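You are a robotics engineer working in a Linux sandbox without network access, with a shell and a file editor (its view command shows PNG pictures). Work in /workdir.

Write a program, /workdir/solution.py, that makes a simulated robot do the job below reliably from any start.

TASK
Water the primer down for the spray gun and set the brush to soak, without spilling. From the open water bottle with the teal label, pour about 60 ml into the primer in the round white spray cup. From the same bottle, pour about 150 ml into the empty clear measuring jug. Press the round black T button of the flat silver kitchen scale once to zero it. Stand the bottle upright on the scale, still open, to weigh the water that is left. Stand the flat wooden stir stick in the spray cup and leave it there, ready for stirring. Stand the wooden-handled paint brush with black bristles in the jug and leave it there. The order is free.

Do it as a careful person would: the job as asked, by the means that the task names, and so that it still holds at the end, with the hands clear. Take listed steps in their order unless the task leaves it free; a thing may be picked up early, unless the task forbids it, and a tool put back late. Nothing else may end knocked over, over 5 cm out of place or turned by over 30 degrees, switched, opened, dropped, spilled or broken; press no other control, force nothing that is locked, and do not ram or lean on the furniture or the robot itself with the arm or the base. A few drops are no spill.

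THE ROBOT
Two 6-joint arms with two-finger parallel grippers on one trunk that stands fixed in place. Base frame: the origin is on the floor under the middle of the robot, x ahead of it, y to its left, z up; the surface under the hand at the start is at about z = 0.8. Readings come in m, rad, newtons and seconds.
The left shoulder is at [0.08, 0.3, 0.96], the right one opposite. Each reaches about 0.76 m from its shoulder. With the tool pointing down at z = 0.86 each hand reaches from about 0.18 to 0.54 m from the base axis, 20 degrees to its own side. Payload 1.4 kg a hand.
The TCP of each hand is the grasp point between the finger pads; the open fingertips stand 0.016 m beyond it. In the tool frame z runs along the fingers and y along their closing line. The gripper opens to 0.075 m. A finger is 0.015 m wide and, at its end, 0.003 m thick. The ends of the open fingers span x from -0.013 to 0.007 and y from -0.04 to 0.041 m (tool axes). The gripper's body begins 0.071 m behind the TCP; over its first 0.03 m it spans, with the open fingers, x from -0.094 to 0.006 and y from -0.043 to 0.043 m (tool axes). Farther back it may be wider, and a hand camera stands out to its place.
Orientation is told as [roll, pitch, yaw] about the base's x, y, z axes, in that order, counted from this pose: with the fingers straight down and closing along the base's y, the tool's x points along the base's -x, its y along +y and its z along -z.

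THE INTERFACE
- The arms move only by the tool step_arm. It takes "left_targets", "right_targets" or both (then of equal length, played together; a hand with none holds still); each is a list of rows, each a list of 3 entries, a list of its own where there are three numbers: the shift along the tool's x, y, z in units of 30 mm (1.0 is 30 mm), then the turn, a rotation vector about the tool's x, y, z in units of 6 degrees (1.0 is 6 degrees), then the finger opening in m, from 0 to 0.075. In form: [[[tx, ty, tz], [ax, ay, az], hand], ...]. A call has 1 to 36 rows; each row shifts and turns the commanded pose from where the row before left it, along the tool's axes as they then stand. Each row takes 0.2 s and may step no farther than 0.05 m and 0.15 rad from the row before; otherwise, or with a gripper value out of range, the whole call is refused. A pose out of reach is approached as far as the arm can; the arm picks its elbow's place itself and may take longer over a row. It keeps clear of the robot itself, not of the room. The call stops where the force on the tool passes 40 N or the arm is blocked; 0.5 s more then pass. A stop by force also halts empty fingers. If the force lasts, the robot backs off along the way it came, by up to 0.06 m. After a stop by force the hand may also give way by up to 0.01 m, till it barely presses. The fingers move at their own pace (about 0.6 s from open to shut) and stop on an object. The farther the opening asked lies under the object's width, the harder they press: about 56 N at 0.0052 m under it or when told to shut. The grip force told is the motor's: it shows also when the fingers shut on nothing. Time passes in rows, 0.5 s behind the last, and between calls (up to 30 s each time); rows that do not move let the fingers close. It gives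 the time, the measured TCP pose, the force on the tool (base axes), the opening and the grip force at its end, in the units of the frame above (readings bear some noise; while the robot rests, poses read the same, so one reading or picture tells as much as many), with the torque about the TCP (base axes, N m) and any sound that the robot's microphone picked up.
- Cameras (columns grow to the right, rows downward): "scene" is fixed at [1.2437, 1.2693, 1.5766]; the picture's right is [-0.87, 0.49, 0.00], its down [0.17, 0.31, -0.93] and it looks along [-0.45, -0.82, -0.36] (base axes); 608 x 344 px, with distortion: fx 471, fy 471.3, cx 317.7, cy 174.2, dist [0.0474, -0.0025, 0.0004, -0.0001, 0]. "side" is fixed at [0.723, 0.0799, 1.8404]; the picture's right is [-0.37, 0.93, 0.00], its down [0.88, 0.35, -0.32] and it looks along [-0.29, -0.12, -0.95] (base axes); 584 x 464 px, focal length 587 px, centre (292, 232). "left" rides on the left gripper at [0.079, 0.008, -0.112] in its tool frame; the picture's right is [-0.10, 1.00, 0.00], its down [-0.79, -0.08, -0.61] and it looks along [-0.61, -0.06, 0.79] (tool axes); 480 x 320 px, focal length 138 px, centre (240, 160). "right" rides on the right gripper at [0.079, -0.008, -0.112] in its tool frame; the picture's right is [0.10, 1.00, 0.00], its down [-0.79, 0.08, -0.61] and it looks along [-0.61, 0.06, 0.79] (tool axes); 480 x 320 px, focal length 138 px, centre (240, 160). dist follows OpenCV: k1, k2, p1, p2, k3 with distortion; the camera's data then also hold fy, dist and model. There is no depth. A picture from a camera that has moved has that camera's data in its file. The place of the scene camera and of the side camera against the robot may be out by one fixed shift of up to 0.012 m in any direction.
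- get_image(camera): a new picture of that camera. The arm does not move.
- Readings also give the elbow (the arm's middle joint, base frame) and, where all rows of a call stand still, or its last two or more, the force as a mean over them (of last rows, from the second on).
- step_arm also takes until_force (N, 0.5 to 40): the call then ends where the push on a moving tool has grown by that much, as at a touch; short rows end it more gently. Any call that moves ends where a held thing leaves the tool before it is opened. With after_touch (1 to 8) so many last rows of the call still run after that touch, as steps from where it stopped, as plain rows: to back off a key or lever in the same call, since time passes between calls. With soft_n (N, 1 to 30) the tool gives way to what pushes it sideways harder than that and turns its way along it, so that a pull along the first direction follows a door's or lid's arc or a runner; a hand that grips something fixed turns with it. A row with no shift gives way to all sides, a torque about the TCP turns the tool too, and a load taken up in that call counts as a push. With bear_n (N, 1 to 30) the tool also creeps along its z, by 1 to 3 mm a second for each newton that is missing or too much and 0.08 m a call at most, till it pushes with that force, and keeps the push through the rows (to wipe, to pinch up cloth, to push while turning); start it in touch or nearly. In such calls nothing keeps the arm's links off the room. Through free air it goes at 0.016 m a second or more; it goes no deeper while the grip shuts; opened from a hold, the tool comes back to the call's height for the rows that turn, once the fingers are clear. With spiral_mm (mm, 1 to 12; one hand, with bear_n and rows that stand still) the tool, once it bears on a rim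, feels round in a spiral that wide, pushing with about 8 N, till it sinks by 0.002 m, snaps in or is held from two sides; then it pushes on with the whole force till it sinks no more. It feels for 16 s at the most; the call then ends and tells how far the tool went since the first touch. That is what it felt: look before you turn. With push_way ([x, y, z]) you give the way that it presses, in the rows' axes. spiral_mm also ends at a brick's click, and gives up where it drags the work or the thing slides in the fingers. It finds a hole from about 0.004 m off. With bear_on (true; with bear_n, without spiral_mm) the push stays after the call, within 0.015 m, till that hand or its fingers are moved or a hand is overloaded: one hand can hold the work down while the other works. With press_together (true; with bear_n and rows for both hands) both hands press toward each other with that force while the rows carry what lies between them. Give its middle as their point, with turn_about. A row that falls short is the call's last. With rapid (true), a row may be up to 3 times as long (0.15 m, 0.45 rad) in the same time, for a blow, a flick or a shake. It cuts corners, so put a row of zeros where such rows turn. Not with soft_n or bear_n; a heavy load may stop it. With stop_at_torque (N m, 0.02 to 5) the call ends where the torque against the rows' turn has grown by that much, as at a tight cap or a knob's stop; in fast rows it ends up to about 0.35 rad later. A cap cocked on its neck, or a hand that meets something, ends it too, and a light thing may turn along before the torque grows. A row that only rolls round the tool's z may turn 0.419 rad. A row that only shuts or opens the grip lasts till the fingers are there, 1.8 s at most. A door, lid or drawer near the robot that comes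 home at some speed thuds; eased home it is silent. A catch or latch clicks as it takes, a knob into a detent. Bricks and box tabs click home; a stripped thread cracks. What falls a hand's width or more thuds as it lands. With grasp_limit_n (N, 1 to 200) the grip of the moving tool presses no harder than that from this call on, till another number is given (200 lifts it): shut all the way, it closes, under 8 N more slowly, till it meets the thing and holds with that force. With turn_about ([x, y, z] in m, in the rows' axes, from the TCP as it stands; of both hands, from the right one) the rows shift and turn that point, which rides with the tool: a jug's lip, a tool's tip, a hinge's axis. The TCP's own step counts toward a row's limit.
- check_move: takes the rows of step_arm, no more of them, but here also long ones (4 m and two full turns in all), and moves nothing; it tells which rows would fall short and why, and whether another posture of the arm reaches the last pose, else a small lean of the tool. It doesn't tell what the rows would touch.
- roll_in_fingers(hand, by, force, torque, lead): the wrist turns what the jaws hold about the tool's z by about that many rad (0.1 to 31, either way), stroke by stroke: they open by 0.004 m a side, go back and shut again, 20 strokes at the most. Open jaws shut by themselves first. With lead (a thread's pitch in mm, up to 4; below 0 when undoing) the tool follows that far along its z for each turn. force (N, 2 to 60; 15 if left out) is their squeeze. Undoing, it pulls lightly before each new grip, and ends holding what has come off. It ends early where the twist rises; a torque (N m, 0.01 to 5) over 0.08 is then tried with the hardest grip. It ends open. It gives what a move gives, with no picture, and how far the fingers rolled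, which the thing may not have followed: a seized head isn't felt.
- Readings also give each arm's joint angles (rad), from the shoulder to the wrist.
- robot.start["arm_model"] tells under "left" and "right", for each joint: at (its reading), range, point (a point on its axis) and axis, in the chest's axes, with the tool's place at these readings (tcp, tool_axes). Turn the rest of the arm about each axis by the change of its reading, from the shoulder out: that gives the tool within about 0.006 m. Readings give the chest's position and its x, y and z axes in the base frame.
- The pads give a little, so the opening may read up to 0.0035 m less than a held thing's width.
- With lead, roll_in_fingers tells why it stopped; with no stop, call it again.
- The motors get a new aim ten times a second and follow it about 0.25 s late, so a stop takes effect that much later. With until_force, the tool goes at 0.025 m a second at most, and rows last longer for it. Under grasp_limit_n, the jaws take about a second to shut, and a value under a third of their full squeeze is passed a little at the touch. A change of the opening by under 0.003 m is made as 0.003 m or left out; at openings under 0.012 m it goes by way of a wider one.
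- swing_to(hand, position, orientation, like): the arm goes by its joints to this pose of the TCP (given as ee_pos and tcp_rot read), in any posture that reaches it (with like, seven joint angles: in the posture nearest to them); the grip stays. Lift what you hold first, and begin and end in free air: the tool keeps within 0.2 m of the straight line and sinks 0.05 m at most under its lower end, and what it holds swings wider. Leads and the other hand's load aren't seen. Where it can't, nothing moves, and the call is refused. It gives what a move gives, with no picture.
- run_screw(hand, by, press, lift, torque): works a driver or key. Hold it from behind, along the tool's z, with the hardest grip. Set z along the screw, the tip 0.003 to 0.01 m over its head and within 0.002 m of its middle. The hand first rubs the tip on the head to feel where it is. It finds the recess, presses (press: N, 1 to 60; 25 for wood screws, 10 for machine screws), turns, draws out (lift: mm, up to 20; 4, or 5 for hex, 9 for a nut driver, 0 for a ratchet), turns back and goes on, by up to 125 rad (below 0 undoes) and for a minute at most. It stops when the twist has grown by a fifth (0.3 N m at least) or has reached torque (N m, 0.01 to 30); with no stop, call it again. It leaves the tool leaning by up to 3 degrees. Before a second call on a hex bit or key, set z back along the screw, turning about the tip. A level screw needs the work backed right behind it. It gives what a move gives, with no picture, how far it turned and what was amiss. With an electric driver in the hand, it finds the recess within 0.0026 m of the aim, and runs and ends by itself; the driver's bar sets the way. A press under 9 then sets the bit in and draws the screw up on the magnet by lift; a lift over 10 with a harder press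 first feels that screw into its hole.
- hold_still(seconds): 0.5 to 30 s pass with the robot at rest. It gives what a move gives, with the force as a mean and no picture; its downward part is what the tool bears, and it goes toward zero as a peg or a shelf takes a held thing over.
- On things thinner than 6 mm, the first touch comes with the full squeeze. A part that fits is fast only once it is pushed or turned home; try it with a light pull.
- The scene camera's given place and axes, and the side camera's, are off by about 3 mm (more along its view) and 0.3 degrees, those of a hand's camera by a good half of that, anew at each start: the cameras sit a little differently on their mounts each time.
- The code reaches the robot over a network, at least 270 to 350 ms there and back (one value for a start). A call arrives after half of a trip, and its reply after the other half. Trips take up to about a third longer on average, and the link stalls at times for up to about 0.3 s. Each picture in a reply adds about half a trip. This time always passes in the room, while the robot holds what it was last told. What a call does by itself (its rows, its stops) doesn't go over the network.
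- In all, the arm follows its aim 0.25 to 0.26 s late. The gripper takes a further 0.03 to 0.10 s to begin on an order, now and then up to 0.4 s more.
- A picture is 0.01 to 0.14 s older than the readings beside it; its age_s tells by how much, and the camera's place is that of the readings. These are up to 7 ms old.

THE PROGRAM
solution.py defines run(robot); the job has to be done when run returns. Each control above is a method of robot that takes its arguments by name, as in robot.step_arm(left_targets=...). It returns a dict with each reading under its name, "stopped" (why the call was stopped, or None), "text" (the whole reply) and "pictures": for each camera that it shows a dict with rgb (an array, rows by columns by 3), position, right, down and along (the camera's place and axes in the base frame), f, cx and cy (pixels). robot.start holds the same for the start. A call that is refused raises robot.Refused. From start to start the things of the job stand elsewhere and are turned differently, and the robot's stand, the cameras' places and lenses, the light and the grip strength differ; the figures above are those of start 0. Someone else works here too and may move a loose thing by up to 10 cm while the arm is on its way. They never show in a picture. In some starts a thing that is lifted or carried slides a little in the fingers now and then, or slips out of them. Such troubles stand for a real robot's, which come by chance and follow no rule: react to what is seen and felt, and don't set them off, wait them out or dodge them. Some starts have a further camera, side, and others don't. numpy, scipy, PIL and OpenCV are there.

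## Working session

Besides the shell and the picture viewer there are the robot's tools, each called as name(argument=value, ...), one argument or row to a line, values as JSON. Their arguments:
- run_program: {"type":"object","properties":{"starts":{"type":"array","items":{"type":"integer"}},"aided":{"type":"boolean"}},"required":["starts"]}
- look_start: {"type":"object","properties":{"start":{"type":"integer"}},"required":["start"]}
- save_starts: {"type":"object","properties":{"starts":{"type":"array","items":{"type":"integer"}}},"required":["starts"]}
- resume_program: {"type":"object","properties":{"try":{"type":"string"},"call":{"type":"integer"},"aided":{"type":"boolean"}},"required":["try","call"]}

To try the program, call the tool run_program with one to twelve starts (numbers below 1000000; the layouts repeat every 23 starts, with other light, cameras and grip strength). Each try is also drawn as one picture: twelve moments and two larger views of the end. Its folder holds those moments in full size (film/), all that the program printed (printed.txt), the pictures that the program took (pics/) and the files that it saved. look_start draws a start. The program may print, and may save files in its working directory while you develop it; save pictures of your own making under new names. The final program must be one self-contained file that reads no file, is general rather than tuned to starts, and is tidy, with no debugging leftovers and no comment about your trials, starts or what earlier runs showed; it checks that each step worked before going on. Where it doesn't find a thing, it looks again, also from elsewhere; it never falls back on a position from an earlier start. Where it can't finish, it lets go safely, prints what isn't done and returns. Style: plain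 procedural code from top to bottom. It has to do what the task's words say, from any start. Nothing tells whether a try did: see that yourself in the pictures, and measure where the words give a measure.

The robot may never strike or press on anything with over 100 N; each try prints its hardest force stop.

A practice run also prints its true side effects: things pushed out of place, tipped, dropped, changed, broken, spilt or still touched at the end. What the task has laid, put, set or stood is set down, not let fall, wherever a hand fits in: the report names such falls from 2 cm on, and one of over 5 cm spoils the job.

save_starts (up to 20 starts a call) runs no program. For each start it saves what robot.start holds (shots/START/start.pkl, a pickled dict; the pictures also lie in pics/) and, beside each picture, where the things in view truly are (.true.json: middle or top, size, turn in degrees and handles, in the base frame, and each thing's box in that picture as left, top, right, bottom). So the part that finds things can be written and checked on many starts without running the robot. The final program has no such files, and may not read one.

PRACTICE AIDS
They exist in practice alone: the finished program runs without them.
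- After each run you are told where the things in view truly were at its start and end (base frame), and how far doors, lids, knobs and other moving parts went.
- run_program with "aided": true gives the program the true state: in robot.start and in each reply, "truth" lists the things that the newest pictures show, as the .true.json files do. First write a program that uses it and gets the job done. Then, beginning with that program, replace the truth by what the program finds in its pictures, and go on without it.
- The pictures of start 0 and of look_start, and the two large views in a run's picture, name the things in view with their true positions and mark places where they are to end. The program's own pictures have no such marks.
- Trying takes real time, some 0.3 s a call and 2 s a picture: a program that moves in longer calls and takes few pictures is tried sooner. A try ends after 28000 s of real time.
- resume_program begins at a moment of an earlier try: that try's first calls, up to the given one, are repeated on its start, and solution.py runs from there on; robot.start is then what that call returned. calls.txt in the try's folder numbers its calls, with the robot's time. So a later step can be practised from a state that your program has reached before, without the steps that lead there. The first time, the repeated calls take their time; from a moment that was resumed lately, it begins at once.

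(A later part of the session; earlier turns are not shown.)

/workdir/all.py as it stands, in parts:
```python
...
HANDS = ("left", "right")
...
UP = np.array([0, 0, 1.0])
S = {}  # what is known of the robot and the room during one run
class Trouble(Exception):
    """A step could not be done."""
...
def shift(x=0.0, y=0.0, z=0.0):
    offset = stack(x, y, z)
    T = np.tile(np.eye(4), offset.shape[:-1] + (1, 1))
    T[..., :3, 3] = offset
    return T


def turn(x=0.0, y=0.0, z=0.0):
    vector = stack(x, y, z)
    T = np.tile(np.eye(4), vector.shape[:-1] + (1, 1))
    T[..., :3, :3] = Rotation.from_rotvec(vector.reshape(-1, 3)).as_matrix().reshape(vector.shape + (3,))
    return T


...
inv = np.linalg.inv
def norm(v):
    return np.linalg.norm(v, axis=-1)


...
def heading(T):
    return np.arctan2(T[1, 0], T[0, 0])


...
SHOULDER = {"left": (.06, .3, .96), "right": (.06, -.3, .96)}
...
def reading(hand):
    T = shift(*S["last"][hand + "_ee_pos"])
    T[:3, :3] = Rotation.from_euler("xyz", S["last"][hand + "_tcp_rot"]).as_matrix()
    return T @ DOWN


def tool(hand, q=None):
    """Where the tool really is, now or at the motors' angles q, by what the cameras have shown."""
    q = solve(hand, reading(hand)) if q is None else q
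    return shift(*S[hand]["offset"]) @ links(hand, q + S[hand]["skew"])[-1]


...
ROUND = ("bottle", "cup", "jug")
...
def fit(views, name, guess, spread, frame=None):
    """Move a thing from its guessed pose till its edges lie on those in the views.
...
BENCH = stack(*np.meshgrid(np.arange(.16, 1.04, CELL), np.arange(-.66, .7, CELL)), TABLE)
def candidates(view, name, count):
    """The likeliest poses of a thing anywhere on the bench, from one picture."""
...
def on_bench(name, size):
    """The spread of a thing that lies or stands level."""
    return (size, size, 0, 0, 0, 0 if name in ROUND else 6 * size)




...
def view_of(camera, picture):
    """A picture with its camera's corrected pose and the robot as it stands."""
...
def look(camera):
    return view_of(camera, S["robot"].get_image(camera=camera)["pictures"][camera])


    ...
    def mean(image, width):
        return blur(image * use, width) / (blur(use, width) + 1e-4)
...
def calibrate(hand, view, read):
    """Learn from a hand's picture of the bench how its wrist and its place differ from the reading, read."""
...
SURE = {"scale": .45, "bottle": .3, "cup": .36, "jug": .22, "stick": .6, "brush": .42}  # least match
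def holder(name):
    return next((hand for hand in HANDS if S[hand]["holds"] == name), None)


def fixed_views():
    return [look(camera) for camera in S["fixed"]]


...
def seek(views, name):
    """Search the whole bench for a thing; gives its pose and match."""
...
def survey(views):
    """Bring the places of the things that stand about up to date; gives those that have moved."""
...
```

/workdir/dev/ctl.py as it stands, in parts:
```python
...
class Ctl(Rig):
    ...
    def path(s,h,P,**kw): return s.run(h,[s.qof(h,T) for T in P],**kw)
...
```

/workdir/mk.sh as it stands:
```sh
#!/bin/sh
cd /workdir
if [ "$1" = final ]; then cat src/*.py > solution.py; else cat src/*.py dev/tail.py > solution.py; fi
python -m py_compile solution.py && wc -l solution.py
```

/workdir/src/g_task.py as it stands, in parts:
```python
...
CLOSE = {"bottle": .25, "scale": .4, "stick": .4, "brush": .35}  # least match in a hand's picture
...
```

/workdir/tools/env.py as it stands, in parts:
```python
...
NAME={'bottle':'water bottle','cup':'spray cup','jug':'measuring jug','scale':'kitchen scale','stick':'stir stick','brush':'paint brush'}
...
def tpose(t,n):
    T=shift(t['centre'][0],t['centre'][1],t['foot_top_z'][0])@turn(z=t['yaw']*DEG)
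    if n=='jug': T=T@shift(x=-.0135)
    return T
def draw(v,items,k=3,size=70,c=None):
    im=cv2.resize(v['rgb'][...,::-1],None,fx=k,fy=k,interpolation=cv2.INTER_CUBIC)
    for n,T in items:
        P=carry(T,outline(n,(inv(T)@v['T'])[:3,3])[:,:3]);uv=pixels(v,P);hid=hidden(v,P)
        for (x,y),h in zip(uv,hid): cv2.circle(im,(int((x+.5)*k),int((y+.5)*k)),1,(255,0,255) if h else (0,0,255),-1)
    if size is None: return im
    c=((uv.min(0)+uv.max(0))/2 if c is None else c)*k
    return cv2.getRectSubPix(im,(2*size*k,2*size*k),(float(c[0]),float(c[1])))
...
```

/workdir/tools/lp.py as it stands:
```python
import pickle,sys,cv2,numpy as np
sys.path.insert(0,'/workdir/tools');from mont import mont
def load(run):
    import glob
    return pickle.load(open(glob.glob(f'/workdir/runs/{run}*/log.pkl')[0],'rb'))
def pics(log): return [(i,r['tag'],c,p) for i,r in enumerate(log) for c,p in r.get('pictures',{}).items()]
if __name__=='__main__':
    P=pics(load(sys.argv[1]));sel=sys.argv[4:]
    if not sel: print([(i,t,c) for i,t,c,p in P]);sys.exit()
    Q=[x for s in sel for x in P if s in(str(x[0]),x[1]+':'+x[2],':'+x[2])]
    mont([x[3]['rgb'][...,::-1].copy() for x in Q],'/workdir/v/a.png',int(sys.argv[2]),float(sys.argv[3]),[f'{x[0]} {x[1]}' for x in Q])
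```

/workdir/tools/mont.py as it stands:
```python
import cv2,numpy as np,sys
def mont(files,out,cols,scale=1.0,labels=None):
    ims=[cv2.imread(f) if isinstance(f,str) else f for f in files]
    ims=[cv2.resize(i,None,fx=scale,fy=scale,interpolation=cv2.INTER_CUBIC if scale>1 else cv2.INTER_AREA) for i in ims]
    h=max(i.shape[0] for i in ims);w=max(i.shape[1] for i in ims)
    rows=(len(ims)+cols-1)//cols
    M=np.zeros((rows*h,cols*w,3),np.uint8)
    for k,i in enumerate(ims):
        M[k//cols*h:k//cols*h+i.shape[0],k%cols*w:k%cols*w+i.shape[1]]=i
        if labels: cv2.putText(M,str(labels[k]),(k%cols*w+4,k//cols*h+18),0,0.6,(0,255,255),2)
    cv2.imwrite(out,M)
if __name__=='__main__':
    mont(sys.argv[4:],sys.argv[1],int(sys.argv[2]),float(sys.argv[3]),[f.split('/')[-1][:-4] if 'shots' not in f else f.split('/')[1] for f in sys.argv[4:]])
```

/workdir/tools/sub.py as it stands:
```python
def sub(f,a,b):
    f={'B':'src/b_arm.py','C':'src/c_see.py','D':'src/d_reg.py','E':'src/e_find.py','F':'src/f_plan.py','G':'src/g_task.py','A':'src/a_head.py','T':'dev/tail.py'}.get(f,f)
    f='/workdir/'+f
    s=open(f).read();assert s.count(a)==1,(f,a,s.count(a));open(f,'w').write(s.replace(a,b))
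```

run_program(
  starts=[0,13],
  aided=true,
)

```text
start 0: the program ran to its end; ended at 637 s after 254 calls; force stops 0; side effects: none; picture: runs/016_start0/film.png
truly, at the start (base frame, m): kitchen scale tare button middle [0.454, 0.125, 0.819], slid to -0.0 (shut 0.0, open 0.002); water bottle middle [0.704, 0.036, 0.9], turned -119.0 degrees; spray cup middle [0.532, 0.006, 0.859], turned -175.0 degrees; measuring jug middle [0.599, -0.176, 0.873], turned 6.0 degrees; kitchen scale pan top [0.558, 0.18, 0.818], turned -90.0 degrees; stir stick middle [0.42, -0.02, 0.802], turned -90.0 degrees; paint brush middle [0.419, -0.315, 0.808], turned -180.0 degrees; water bottle cap middle [0.41, 0.22, 0.805], turned -90.0 degrees; kitchen scale middle [0.54, 0.18, 0.809], turned -90.0 degrees
truly, at the end (base frame, m): kitchen scale tare button middle [0.454, 0.125, 0.819], slid to -0.0 (shut 0.0, open 0.002); water bottle middle [0.56, 0.179, 0.918], turned -34.0 degrees; spray cup middle [0.532, 0.006, 0.859], turned -175.0 degrees; measuring jug middle [0.6, -0.175, 0.873], turned 7.0 degrees; kitchen scale pan top [0.558, 0.18, 0.818], turned -90.0 degrees; stir stick middle [0.568, 0.025, 0.933], turned -152.0 degrees; paint brush middle [0.602, -0.166, 0.9], turned -140.0 degrees; water bottle cap middle [0.41, 0.22, 0.805], turned -90.0 degrees
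truly, parts that move: kitchen scale tare button slides from 0 (shut) to 2 (open) mm: -0 at the start, -0 to 2 on the way, -0 at the end
By the scale, the jug got 145 ml and the cup 58 ml.

start 13: the program ran to its end; ended at 358 s after 154 calls; force stops 0; side effects: none; picture: runs/016_start13/film.png
truly, at the start (base frame, m): kitchen scale tare button middle [0.454, 0.175, 0.819], slid to -0.0 (shut 0.0, open 0.002); water bottle middle [0.822, 0.172, 0.9], turned -114.0 degrees; spray cup middle [0.506, 0.047, 0.859], turned -87.0 degrees; measuring jug middle [0.599, -0.135, 0.873], turned -158.0 degrees; kitchen scale pan top [0.558, 0.23, 0.818], turned -90.0 degrees; stir stick middle [0.371, 0.025, 0.802], turned -86.0 degrees; paint brush middle [0.419, -0.265, 0.808], turned -180.0 degrees; water bottle cap middle [0.41, 0.27, 0.805], turned -90.0 degrees; kitchen scale middle [0.54, 0.23, 0.809], turned -90.0 degrees
truly, at the end (base frame, m): kitchen scale tare button middle [0.454, 0.175, 0.819], slid to -0.0 (shut 0.0, open 0.002); water bottle middle [0.822, 0.172, 0.9], turned -114.0 degrees; spray cup middle [0.506, 0.047, 0.859], turned -87.0 degrees; measuring jug middle [0.599, -0.135, 0.873], turned -158.0 degrees; kitchen scale pan top [0.558, 0.23, 0.818], turned -90.0 degrees; stir stick middle [0.545, 0.044, 0.932], turned 174.0 degrees; paint brush middle [0.402, -0.252, 0.808], turned 125.0 degrees; water bottle cap middle [0.41, 0.27, 0.805], turned -90.0 degrees; kitchen scale middle [0.54, 0.23, 0.809], turned -90.0 degrees
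truly, parts that move: kitchen scale tare button slides from 0 (shut) to 2 (open) mm: -0 at the start, -0 to 1.5 on the way, -0 at the end
Mishap: the arm cannot reach there
Mishap: the arm cannot reach there
Mishap: the arm cannot reach there
Mishap: the arm cannot reach there
Mishap: the arm cannot reach there
Mishap: the arm cannot reach there
Not done: pouring and weighing the water
Mishap: the bottle is not where it was
Mishap: the brush is not where it was
Mishap: no room to take the brush
Mishap: no room to take the brush
Mishap: no room to take the brush
Mishap: no room to take the brush
Mishap: no room to take the brush
Not done: standing the brush in the jug
By the scale, the jug got 0 ml and the cup 0 ml.
```

View /workdir/runs/016_start0/film.png

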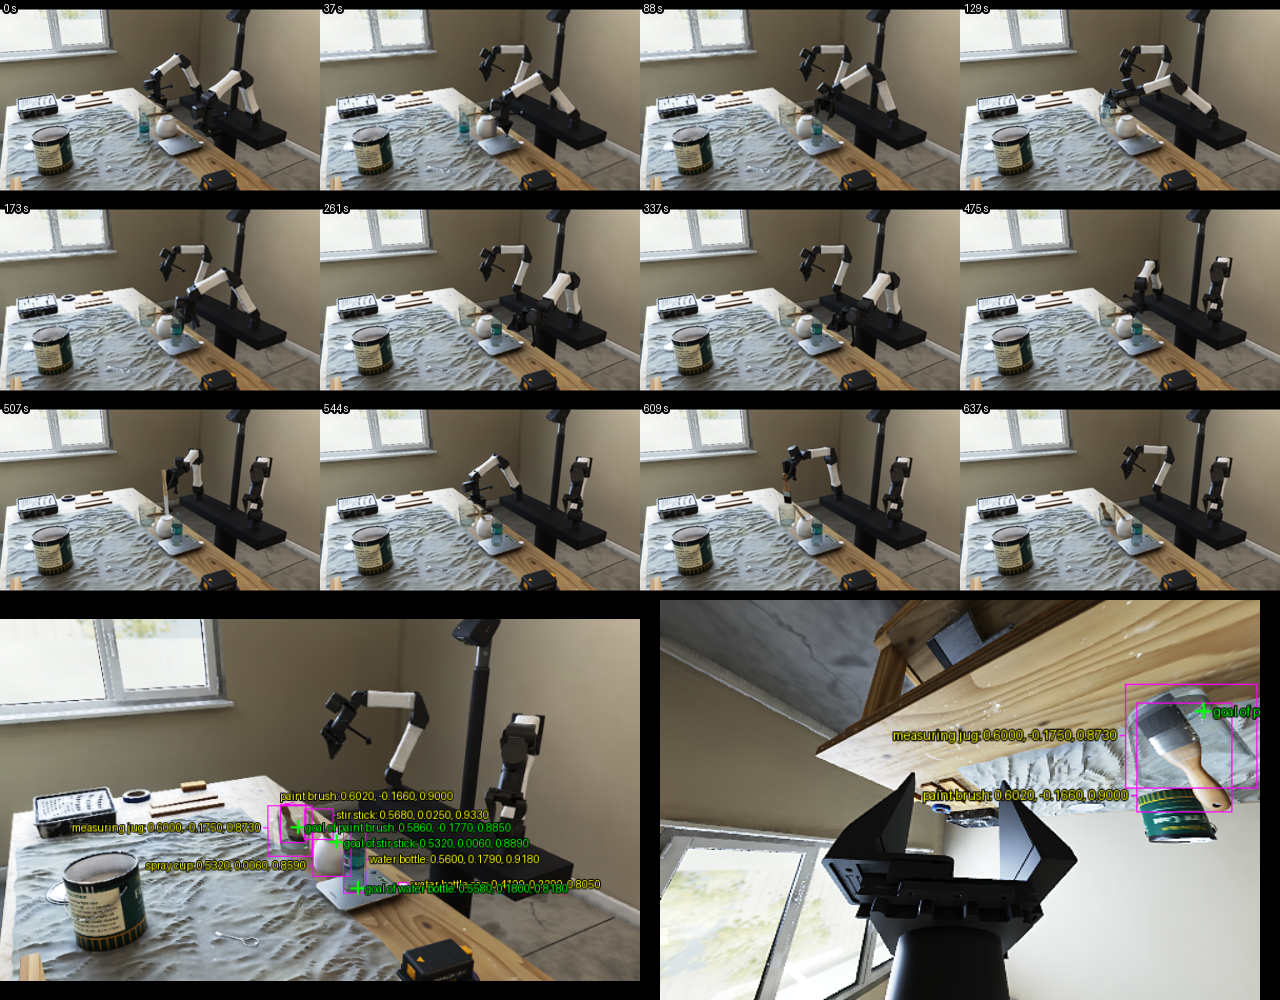

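```bash
cd /workdir && grep -vE "^ +[lr] #|plan bent|survey" runs/016_start0/out.txt | cut -c1-150 | sed -n 1,112p
```

```text
> begin #1 t=None real=0
 > park left #2 t=2.3 real=1
 > park right #5 t=9.6 real=6
 cal left True [10 -8 -7] [-0.  -0.1 -1.9] q=0.38
 cal right True [17  0 -1] [ 3.3 -0.5 -4.6] q=0.46
> zero_scale #9 t=14.5 real=20
 plan [0.034 1.414] cost 0.35
 cal left True [12 -7 -8] [ 0.6 -0.  -1.8] q=0.53
 fit scale left12 q=0.81 w=67 moved [ 0 -2  0] [ 0.   0.  -0.7] | vs truth [ 5 -9  0] tilt 0.0/0
 cal left True [12 -6 -6] [ 0.6 -0.  -1.8] q=0.46
 fit scale left14 q=0.81 w=67 moved [0 0 0] [ 0.  0. -0.] | vs truth [ 5 -9  0] tilt 0.0/0
 ! 17 ['heard: click']
> take_bottle #19 t=43.7 real=45
 plan [-0.806  0.296  0.119  0.   ] cost 0.00
 fit bottle left22 q=0.72 w=141 moved [1 9 0] [1.9 1.8 0. ] | vs truth [6 3 0] tilt 2.6/0
 fit bottle left24 q=0.69 w=159 moved [ 5 -9 -3] [2.2 1.  0. ] | vs truth [12 -6 -3] tilt 2.4/0
> stand_bottle scale #30 t=64.6 real=88
 plan [0.652] cost 0.00
 fit bottle side32+scene33 q=0.41 w=146 moved [-1  2  2] [-0.   0.6  0. ] | vs truth [ 7 -6  2] tilt 0.8/1
 fit bottle side32+scene33 q=0.39 w=147 moved [-2  2  2] [-0. -0.  0.] | vs truth [ 7 -5  2] tilt 0.2/1
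> read_scale #38 t=87.9 real=145
 plan [-1.7    1.219  0.14 ] cost 5.27
 fit scale left39 q=0.78 w=63 moved [ 7  7 -1] [0.4 0.7 0.8] | vs truth [12 -1 -1] tilt 0.8/0
 display 346
WEIGH 346 {'jug': 0, 'cup': 0} bias 0.0
> take_bottle #40 t=96.2 real=154
 plan [-1.166  0.22   0.09   0.   ] cost 0.06
 fit bottle left43 q=0.53 w=147 moved [ 7  4 -7] [0.3 1.  0. ] | vs truth [10 -3 -6] tilt 1.0/0
 fit bottle left45 q=0.62 w=167 moved [ -1   3 -10] [-2.2 -0.9  0. ] | vs truth [ 9  0 -9] tilt 2.4/0
> pour jug #51 t=122.5 real=210
 plan [-2.051 -0.175  0.064  0.063] cost 4.92
 fit bottle side52+scene53 q=0.54 w=149 moved [ 5 -2 -7] [-0.  -0.6 -0. ] | vs truth [  2 -11  -3] tilt 64.3/65
 fit bottle side52+scene53 q=0.52 w=149 moved [ 5 -2 -7] [-0.  0.  0.] | vs truth [  2 -11  -3] tilt 64.4/65
 POURED jug tilt 85.39 true 65
> stand_bottle scale #59 t=148.9 real=331
 plan [-1.101] cost 0.00
 fit bottle side60+scene61 q=0.44 w=172 moved [-3 -2  2] [-0.  -1.8 -0. ] | vs truth [ 2 -7  0] tilt 2.7/1
 fit bottle side60+scene61 q=0.44 w=176 moved [-3 -2  1] [-0. -0. -0.] | vs truth [ 2 -7 -1] tilt 1.4/1
> read_scale #66 t=167.0 real=372
 plan [-1.7    1.204  0.14 ] cost 5.31
 fit scale left67 q=0.79 w=64 moved [ 6  2 -5] [-1.2 -0.1 -0.9] | vs truth [12 -6 -5] tilt 1.2/0
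 display 233
WEIGH 233 {'jug': 113, 'cup': 0} bias -0.37
> take_bottle #68 t=172.9 real=379
 plan [-1.167  0.22   0.09   0.   ] cost 0.06
 fit bottle left71 q=0.56 w=147 moved [ 9  0 -6] [-2.7  0.5  0. ] | vs truth [12 -8 -5] tilt 2.7/0
 fit bottle left73 q=0.57 w=164 moved [-1 -1 -5] [1.4 1.2 0. ] | vs truth [11 -9 -4] tilt 1.9/0
> pour jug #79 t=198.7 real=432
 plan [-2.051 -0.175  0.07   0.027] cost 4.89
 fit bottle side80+scene81 q=0.54 w=126 moved [-4  4 -4] [-0.  -0.7  0. ] | vs truth [  1 -11  -2] tilt 70.2/71
 fit bottle side80+scene81 q=0.53 w=125 moved [-3  4 -4] [-0.  0. -0.] | vs truth [  2 -11  -2] tilt 70.4/71
 POURED jug tilt 87.1 true 71
> stand_bottle scale #87 t=225.2 real=518
 plan [-1.222] cost 0.03
 fit bottle side88+scene89 q=0.41 w=150 moved [-5 -3 -2] [ 0.  -0.6 -0. ] | vs truth [ 1 -8 -4] tilt 0.8/1
 fit bottle side88+scene89 q=0.40 w=154 moved [-5 -3 -1] [ 0. -0. -0.] | vs truth [ 1 -8 -3] tilt 0.7/1
> read_scale #94 t=245.3 real=559
 plan [-1.7    1.206  0.14 ] cost 5.31
 fit scale left95 q=0.80 w=64 moved [ 7  4 -4] [-0.9  0.5 -0.6] | vs truth [13 -4 -4] tilt 1.0/0
 display 201
WEIGH 201 {'jug': 145, 'cup': 0} bias -0.31
> take_bottle #96 t=251.6 real=566
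 plan [-1.167  0.22   0.09   0.   ] cost 0.06
 fit bottle left99 q=0.66 w=144 moved [ 4 12 -9] [0.4 0.3 0. ] | vs truth [ 7  5 -8] tilt 0.5/0
 fit bottle left101 q=0.62 w=164 moved [  1  -4 -10] [-2.7 -0.8  0. ] | vs truth [ 8  1 -9] tilt 2.8/0
> pour cup #107 t=277.6 real=615
 plan [-2.439 -0.147  0.07   0.001] cost 4.56
 fit bottle side108+scene109 q=0.55 w=144 moved [ 5 -1 -1] [ 0.   0.1 -0. ] | vs truth [ 4 -7  0] tilt 72.0/72
 fit bottle side108+scene109 q=0.55 w=144 moved [ 5 -1  0] [-0. -0. -0.] | vs truth [ 4 -7  0] tilt 72.0/72
 POURED cup tilt 89.79 true 72
> stand_bottle scale #115 t=304.1 real=776
 plan [-1.189] cost 0.00
 fit bottle side116+scene117 q=0.40 w=168 moved [-8 -6 -1] [ 0.  -1.6  0. ] | vs truth [ 2 -7 -3] tilt 1.8/0
 fit bottle side116+scene117 q=0.37 w=156 moved [-4 -6  1] [ 0.  0. -0.] | vs truth [ 6 -7 -1] tilt 0.1/0
> read_scale #122 t=321.5 real=817
 plan [-1.7    1.223  0.14 ] cost 5.33
 fit scale left123 q=0.75 w=64 moved [ 4  6 -2] [0.1 0.4 0.8] | vs truth [11 -2 -2] tilt 0.4/0
 display 165
WEIGH 165 {'jug': 145, 'cup': 36} bias 0.47
> take_bottle #124 t=327.5 real=824
 plan [-1.169  0.22   0.09   0.   ] cost 0.07
 fit bottle left127 q=0.59 w=144 moved [ 4 13 -5] [1.1 1.  0. ] | vs truth [ 8  6 -4] tilt 1.4/0
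 fit bottle left129 q=0.63 w=164 moved [  1  -5 -10] [-2.7 -0.9  0. ] | vs truth [ 9  1 -9] tilt 2.9/0
> pour cup #135 t=353.3 real=877
 plan [-2.439 -0.147  0.068  0.003] cost 4.51
 fit bottle side136+scene137 q=0.57 w=145 moved [ 4 -3 -2] [-0.   0.1 -0. ] | vs truth [ 1 -8 -2] tilt 74.2/74
 fit bottle side136+scene137 q=0.57 w=146 moved [ 4 -3 -2] [-0.  0. -0.] | vs truth [ 1 -8 -2] tilt 74.2/74
 POURED cup tilt 90.89 true 74
> stand_bottle scale #143 t=379.9 real=958
 plan [-1.175] cost 0.00
 fit bottle side144+scene145 q=0.39 w=164 moved [-5 -3  0] [ 0.  -2.2 -0. ] | vs truth [ 3 -7 -1] tilt 2.0/1
 fit bottle side144+scene145 q=0.41 w=162 moved [-2 -5  0] [ 0.  0. -0.] | vs truth [ 6 -9  0] tilt 0.9/1
> read_scale #150 t=399.5 real=1004
 plan [-1.7    1.205  0.14 ] cost 5.31
 fit scale left151 q=0.79 w=65 moved [ 6  2 -3] [-0.5  0.6 -0.8] | vs truth [12 -6 -3] tilt 0.8/0
 display 143
WEIGH 143 {'jug': 145, 'cup': 58} bias 0.36
> park left #152 t=407.0 real=1011
> stand_in stick cup #154 t=416.9 real=1019
 > take_flat stick cup #154 t=416.9 real=1019
  plan [-0.086  0.08  -0.177  0.14 ] cost 463.14
  plan [-0.055 -0.08  -0.164  0.138] cost 9.59
  plan [-0.12   0.025  0.051 -0.001  0.     0.2  ] cost 1495.34
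  plan [-0.079 -0.054  0.05   0.347  0.    -0.075] cost 5.52
  plan [ 0.01  -0.061  0.05   0.293  0.    -0.096] cost 5.88
  plan [ 0.12  -0.032  0.068  0.096  0.    -0.082] cost 12.25
  > pick left stick #154 t=416.9 real=1020
   cal left True [ 8 -6 -8] [ 0.9 -0.1 -1.8] q=0.35
   fit stick left157 q=0.92 w=82 moved [-2  2  0] [ 0.   0.  -0.3] | vs truth [ 5 -5  0] tilt 0.0/0
   cal left True [ 5 -5 -9] [ 0.6 -0.1 -1.6] q=0.28
   fit stick left159 q=0.88 w=77 moved [0 0 0] [0. 0. 0.] | vs truth [ 5 -5  0] tilt 0.0/0
   plan [-0.022  0.001] cost 1.42
```

```bash
cd /workdir && grep -vE "plan bent" runs/016_start13/out.txt | cut -c1-170 | sed -n '6,8p;19,34p'; echo ...; grep -n "stand_in stick" runs/016_start13/out.txt | head -1; grep -vE "plan bent|^ +[lr] #" runs/016_start13/out.txt | cut -c1-170 | awk '/> stand_in brush/{f=1} f' | head -60
```

```text
 > park right #5 t=12.2 real=8
    r #5 n=22 at [ 0.29 -0.45  1.05] err [0 1 2] [-0.4 -0.4 -0.2] op 0.0749 0.0 F [1.2, -2.3, 1.9]
 cal left True [-19   4  -1] [-3.9  0.  -1.5] q=0.37
 fit scale left14 q=0.91 w=68 moved [ 1 -2  0] [ 0.   0.  -0.3] | vs truth [-5 -2  0] tilt 0.0/0
   l #15 n=4 at [0.449 0.174 0.844] err [ 0  0 -2] [ 0.2 -0.1  0.1] op 0.0 37.2 F [3.1, -1.8, 1.7]
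 ! 16 ['heard: click']
   l #16 n=8 at [0.449 0.174 0.829] err [0 0 5] [ 0.1 -0.2 -0.1] op 0.0 37.5 F [-0.5, 0.9, 5.4]
   l #17 n=9 at [0.449 0.174 0.896] err [-2  1  0] [ 0.4  0.5 -0.2] op 0.0 37.4 F [0.9, -0.4, -2.4]
> take_bottle #18 t=45.7 real=46
 plan [-0.149  0.017  0.125  0.011] cost 11.86
   l #18 n=18 at [0.7   0.193 0.957] err [ 0  0 -2] [0.2 0.5 0.1] op 0.0749 0.1 F [-1.2, -0.7, 1.3]
 survey sca 0.60/98>0.61[-4  1] bot 0.59/239[-6  4] cup 0.61/86[-4  1] jug 0.37/144 sti 0.84/132[-5  3] bru 0.64/59[-5  6] 
 fit bottle left21 q=0.72 w=128 moved [25  0  1] [-0.1 -1.9  0. ] | vs truth [19  4  1] tilt 1.9/0
   l #22 n=11 at [0.774 0.186 0.926] err [-1  1 -1] [0.1 0.2 0.2] op 0.0749 0.1 F [-12.4, 1.6, 1.1]
 fit bottle left23 q=0.70 w=157 moved [-2  0  6] [-0.3 -1.1  0. ] | vs truth [17  4  6] tilt 1.1/0
 TROUBLE the arm cannot reach there
> recover #24 t=56.8 real=57
 plan [0.    0.075] cost 0.84
   l #24 n=10 at [0.774 0.186 1.001] err [ 0  1 -5] [ 0.3  0.5 -0.1] op 0.0749 0.1 F [2.4, -0.2, -1.7]
...
115:> stand_in stick cup #79 t=186.4 real=190
> stand_in brush jug #121 t=287.2 real=322
 > take_flat brush jug #121 t=287.2 real=322
  plan [-0.065 -0.08  -0.104  0.1  ] cost 7318.29
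  plan [-0.065 -0.072  0.74   0.1  ] cost 10.13
  plan [ 0.033 -0.35   0.301 -1.048  0.001  0.124] cost 2037.07
  plan [ 0.033  0.35   0.33  -1.5    0.006  0.133] cost 3377.49
  plan [ 0.033  0.011  0.21  -1.     0.     0.04 ] cost 1.15
  plan [ 0.033  0.35   0.21  -1.006  0.     0.033] cost 3844.23
  > pick right brush #121 t=287.2 real=323
   survey sca 0.66/129[-4  1] bot 0.59/239[-6  4] cup 0.52/133[-5  2] jug 0.32/172 bru 0.41/65>0.43[-6  6] 
   cal right True [ 8  1 -4] [ 2.5  1.7 -0.1] q=0.45
   fit brush right124 q=0.74 w=90 moved [ 3 -2  0] [ 0.   0.  -2.7] | vs truth [-3  4  0] tilt 0.0/0
   cal right True [ 6  0 -2] [ 2.4  2.1 -0.5] q=0.43
   fit brush right126 q=0.71 w=86 moved [ 0 -1  0] [ 0.   0.  -0.2] | vs truth [-3  3  0] tilt 0.0/0
   plan [0. 0.] cost 0.00
   fit brush right132 q=0.67 w=76 moved [ 0 -1 -1] [-0.3 -1.9  0.7] | vs truth [-3  3  0] tilt 2.7/1
  > lay right #133 t=314.1 real=349
  plan [-0.065 -0.08  -0.101  0.1  ] cost 8577.62
  plan [-0.072  0.205  0.387  0.1  ] cost 0.21
  > pick right brush #138 t=328.1 real=363
   survey sca 0.65/129[-4  1] bot 0.59/239[-6  4] cup 0.53/133[-5  2] jug 0.30/172 bru 0.39/100>0.71[ 442 -380] ['brush']
   TROUBLE the brush is not where it was
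  TROUBLE the brush is not where it was
 TROUBLE the brush is not where it was
> recover #141 t=330.7 real=369
 plan [0. 0.] cost 0.00
 > park left #141 t=330.7 real=369
 plan [0. 0.] cost 0.00
 > park right #141 t=330.7 real=369
 survey sca 0.64/129[-4  1] bot 0.59/239[-6  4] cup 0.51/133[-5  2] jug 0.33/172 bru 0.71/45[ 442 -380] 
> stand_in brush jug #145 t=339.8 real=376
 > take_flat brush jug #145 t=339.8 real=376
  plan [-0.085  0.35  -0.484  0.1  ] cost 183164.05
  plan [-0.085  0.328  0.302  0.1  ] cost 5676.90
  plan [ 0.033  0.35   0.316 -0.713  0.     0.2  ] cost 367828.47
  plan [ 0.033 -0.35   0.333 -0.682  0.     0.2  ] cost 545579.20
  plan [0.033 0.35  0.35  0.255 0.    0.2  ] cost 24958.90
  plan [ 0.033 -0.35   0.35   0.132  0.     0.2  ] cost 37640.12
  TROUBLE no room to take the brush
 TROUBLE no room to take the brush
> recover #145 t=339.8 real=378
 plan [0. 0.] cost 0.00
 > park left #145 t=339.8 real=378
 plan [0. 0.] cost 0.00
 > park right #145 t=339.8 real=378
 survey sca 0.65/129[-4  1] bot 0.59/239[-6  4] cup 0.50/133[-5  2] jug 0.33/172 bru 0.71/46[ 442 -380] 
> stand_in brush jug #147 t=339.8 real=382
 > take_flat brush jug #147 t=339.8 real=382
  plan [-0.085  0.35  -0.484  0.1  ] cost 181441.84
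  plan [-0.085  0.33   0.301  0.1  ] cost 5662.26
  plan [ 0.033  0.35   0.276 -0.664  0.     0.2  ] cost 367120.58
  plan [ 0.033 -0.35   0.32  -0.684  0.     0.2  ] cost 545611.63
  plan [0.033 0.35  0.35  0.272 0.    0.2  ] cost 24981.18
  plan [ 0.033 -0.35   0.35   0.139  0.     0.2  ] cost 37679.38
  TROUBLE no room to take the brush
 TROUBLE no room to take the brush
> recover #147 t=339.8 real=383
 plan [0. 0.] cost 0.00
 > park left #147 t=339.8 real=383
 plan [0. 0.] cost 0.00
```

```bash
cd /workdir && cat >> tools/env.py <<'E'
def at(L,i):
    r=L[i];S.clear();S.update(r['S']);S['last']=r['read'];c=list(r['pictures'])[0];return view_of(c,r['pictures'][c])
def tru(L,i,n):
    r=next(r for r in L if r['S'].get('things') and 'cup' in r['S']['things'] and 'spray cup' in r['tr'])
    W=np.mean([r['S']['things'][k][:3,3]-tpose(r['tr'][NAME[k]],k)[:3,3] for k in('cup','scale','stick')],0)*(1,1,0)
    return shift(*W)@tpose(L[i]['tr'][NAME[n]],n)
E
cat > tools/b5.py <<'E'
from env import *
L=load('016_start13');ims=[]
for i in (21,23):
    v=at(L,i);T=tru(L,i,'bottle');F=fit([v],'bottle',S['things']['bottle'],(.006,.006,.004,.025,.025,0),S['things']['bottle']@shift(z=.1))[0]
    ims+=[draw(v,[('bottle',X)],2,110,np.array([240,190])) for X in (T,F)]
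v=at(L,140);ims.append(cv2.resize(draw(v,[('brush',L[141]['S']['things']['brush'])],2,60),(440,440)))
v=at(L,139);ims.append(cv2.resize(draw(v,[('brush',L[139]['S']['things']['brush'])],2,60),(440,440)))
mont(ims,'/workdir/v/a.png',3,1,['true','fit','true','fit','false','known'])
E
python tools/b5.py
```

```text
(no output)
```

View /workdir/v/a.png

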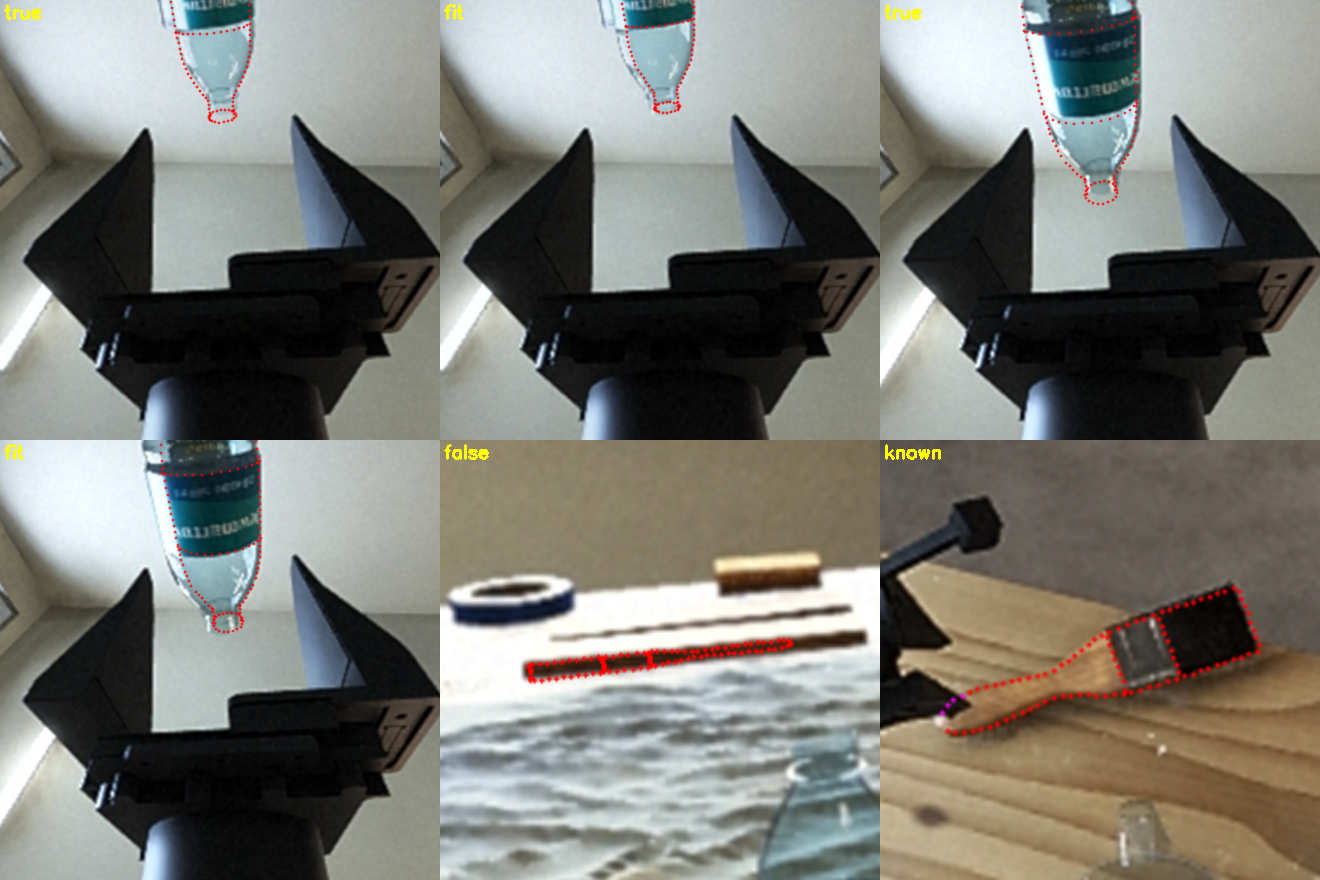

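```bash
cd /workdir && cat > tools/b6.py <<'E'
from env import *
for run in sys.argv[1:]:
  L=load(run)
  for i,r in enumerate(L[:-2]):
    if r['tag']=='get_image' and 'left' in r['pictures'] and not r['S']['left']['holds'] and r['S']['left']['gap']>.07:
        v=at(L,i);H=tool('left');T=tru(L,i,'bottle')
        if H[2,2]<-.5 or norm(H[:2,3]-T[:2,3])>.13: continue
        yaw=np.arctan2(H[1,2],H[0,2]);T=shift(*T[:3,3])@turn(z=yaw);m=T@shift(z=.1);o=''
        for sp in ((.006,.006,.004,.025,.025,0),(.0015,.006,.004,.015,.015,0),(.0015,.004,.004,.008,.008,0),(0,.004,.004,0,0,0)):
            F,q,w=fit([v],'bottle',T,sp,m);o+=f' {q:.2f} {((inv(m)@F@shift(z=.1))[:3,3]*1e3).round().astype(int)}'.ljust(22)
        print(run[4:],i,round(norm(H[:2,3]-T[:2,3]),2),o)
E
python tools/b6.py 016_start0 016_start13 | head -16
```

```text
start0 22 0.1  0.71 [-8  7  0]       0.66 [-3  7  0]       0.66 [-3  7  0]       0.61 [ 0  7 -1]      
start0 24 0.06  0.69 [ 4  4 -3]       0.68 [ 3  4 -2]       0.66 [ 2  4 -2]       0.60 [ 0  5 -2]      
start0 43 0.1  0.52 [ 1  4 -7]       0.51 [ 0  5 -7]       0.51 [ 0  5 -7]       0.51 [ 0  5 -7]      
start0 45 0.06  0.61 [ -6   5 -10]    0.59 [ -3   4 -10]    0.59 [ -3   4 -10]    0.48 [  0   4 -10]   
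start0 71 0.11  0.57 [ 4  4 -6]       0.56 [-1  4 -7]       0.55 [ 0  5 -7]       0.54 [ 0  5 -7]      
start0 73 0.05  0.57 [ 3  3 -5]       0.56 [ 2  3 -6]       0.57 [ -3   4 -10]    0.49 [ 0  3 -5]      
start0 99 0.1  0.66 [-11   5  -9]    0.60 [-5  5 -9]       0.60 [-5  5 -9]       0.54 [ 0  5 -6]      
start0 101 0.06  0.61 [ -6   4 -10]    0.59 [ -4   4 -11]    0.58 [ -3   4 -11]    0.49 [  0   4 -11]   
start0 127 0.1  0.59 [-12   6  -5]    0.57 [ 0  5 -7]       0.55 [ 0  5 -7]       0.55 [ 0  5 -7]      
start0 129 0.06  0.63 [ -5   5 -10]    0.60 [ -3   5 -11]    0.61 [ -3   5 -11]    0.53 [  0   5 -11]   
start13 21 0.12  0.72 [22  5  1]       0.47 [-3  0 -4]       0.47 [-3  0 -4]       0.44 [ 0  0 -3]      
start13 23 0.05  0.69 [19  5  6]       0.56 [-1  2 -5]       0.55 [ 0  2 -5]       0.47 [ 0  2 -5]      
start13 32 0.12  0.70 [21  2  1]       0.53 [-2 -3  1]       0.53 [-2 -3  1]       0.50 [ 0 -3  1]      
start13 34 0.05  0.69 [19  4  6]       0.55 [ 0  1 -5]       0.54 [ 0  2 -4]       0.47 [ 0  1 -4]      
start13 43 0.12  0.69 [20  1  0]       0.51 [-2 -3  0]       0.51 [-2 -3  0]       0.49 [ 0 -3  0]      
start13 45 0.05  0.55 [-5 -1 -6]       0.56 [-1  1 -5]       0.54 [ 0  1 -5]       0.47 [ 0  0 -5]      
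```

```bash
cd /workdir && python - <<'E'
import sys;sys.path.insert(0,'tools')
from sub import sub
sub('C','''def candidates(view, name, count):
    """The likeliest poses of a thing anywhere on the bench, from one picture."""''','''def candidates(view, name, count, allowed):
    """The likeliest poses of a thing on the allowed cells of the bench, from one picture."""''')
sub('C','''    best, poses = total.max(0), []''','''    best, poses = np.where(allowed[::2, ::2], total.max(0), -1e9), []''')
sub('E','''def seek(views, name):
    """Search the whole bench for a thing; gives its pose and match."""
    found = (None, 0.0)
    for view in views:
        for guess in candidates(view, name, 3):
''','''def seek(views, name, known=None):
    """Search for a thing within the arms' reach, or round its known pose; gives its pose and match."""
    found = (None, 0.0)
    allowed = np.min([norm(BENCH - SHOULDER[hand]) for hand in HANDS], 0) < (.84 if name in ROUND else .68)
    if known is not None:
        allowed &= norm(BENCH - known[:3, 3]) < .16
    for view in views:
        for guess in candidates(view, name, 3, allowed):
''')
sub('E','''other, better = seek(views, name)''','''other, better = seek(views, name, known)''')
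sub('G','''    view, known = look(hand), S["things"][name]
    if name == "bottle":
        middle = known @ shift(z=.1)
        pose, match, _ = fit([view], name, known, (.006, .006, .004, .025, .025, 0), middle)
        pose = shift(*(pose @ shift(z=.1) - middle)[:2, 3]) @ known
    else:
        calibrate(hand, view, reading(hand))
        pose, match, _ = fit([view], name, known, on_bench(name, .004))
    if match < CLOSE[name]:
        raise Trouble(f"the {name} is not where it was")
    S["things"][name] = pose
''','''    view, known = look(hand), S["things"][name]
    if name == "bottle":  # glare changes its seeming width, so its distance is hardly left free
        middle = shift(*known[:3, 3] + .1 * UP) @ turn(z=heading(tool(hand) @ turn(y=-np.pi / 2)))
        pose, match, _ = fit([view], name, known, (.0015, .004, .004, .008, .008, 0), middle)
    else:
        calibrate(hand, view, reading(hand))
        pose, match, _ = fit([view], name, known, on_bench(name, .004))
    if match < CLOSE[name]:
        raise Trouble(f"the {name} is not where it was")
    if name == "bottle":
        S[hand]["offset"] -= ((pose - known) @ (0, 0, .1, 1))[:3]
    else:
        S["things"][name] = pose
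''')
sub('G','''    """Take a thing's place from the camera of the hand that is about to touch it."""''','''    """See how a thing stands to the hand that is about to touch it, with that hand's camera."""''')
sub('D','(.005, .012)','(.007, .012)')
sub('G','''    survey(fixed_views())
    for name in list(S["things"]):''','''    S["match"] = dict.fromkeys(SURE, 1.0)
    survey(fixed_views())
    for name in list(S["things"]):''')
sub('G','''    lying, match = seek(fixed_views(), name)
''','''    lying, match = seek(fixed_views(), name)
''')
E
sed -n '/^def need/,/^def arrive/p' src/g_task.py | head -20
```

```text
def need(*names):
    """Make sure that these things are known; those that are not are looked for from above."""
    for hand, x, y in LOOKOUTS:
        if all(name in S["things"] for name in names):
            return
        if not S[hand]["holds"]:
            travel(hand, shift(x, y, 1.1) @ aim(0, 1.45 - 2 * (x - .4)))
            view = look(hand)
            calibrate(hand, view, reading(hand))
            survey([view])
            park(hand)
    for name in names:
        if name not in S["things"]:
            raise Trouble(f"the {name} is nowhere to be seen")


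def arrive(hand, pose, gap=None, at=None):
```

```bash
cd /workdir && python - <<'E'
import sys;sys.path.insert(0,'tools')
from sub import sub
sub('G','''    S["match"] = dict.fromkeys(SURE, 1.0)
    survey(fixed_views())
    for name in list(S["things"]):
        if not holder(name) and S["match"][name] < .7 * SURE[name]:
            del S["things"][name]
''','''    S["match"], views = dict.fromkeys(SURE, 1.0), fixed_views()
    survey(views)
    lost = [name for name in S["things"] if not holder(name) and S["match"][name] < .7 * SURE[name]]
    for name in lost:
        del S["things"][name]
    if lost:
        survey(views)
''')
E
./mk.sh
```

```text
1477 solution.py
```

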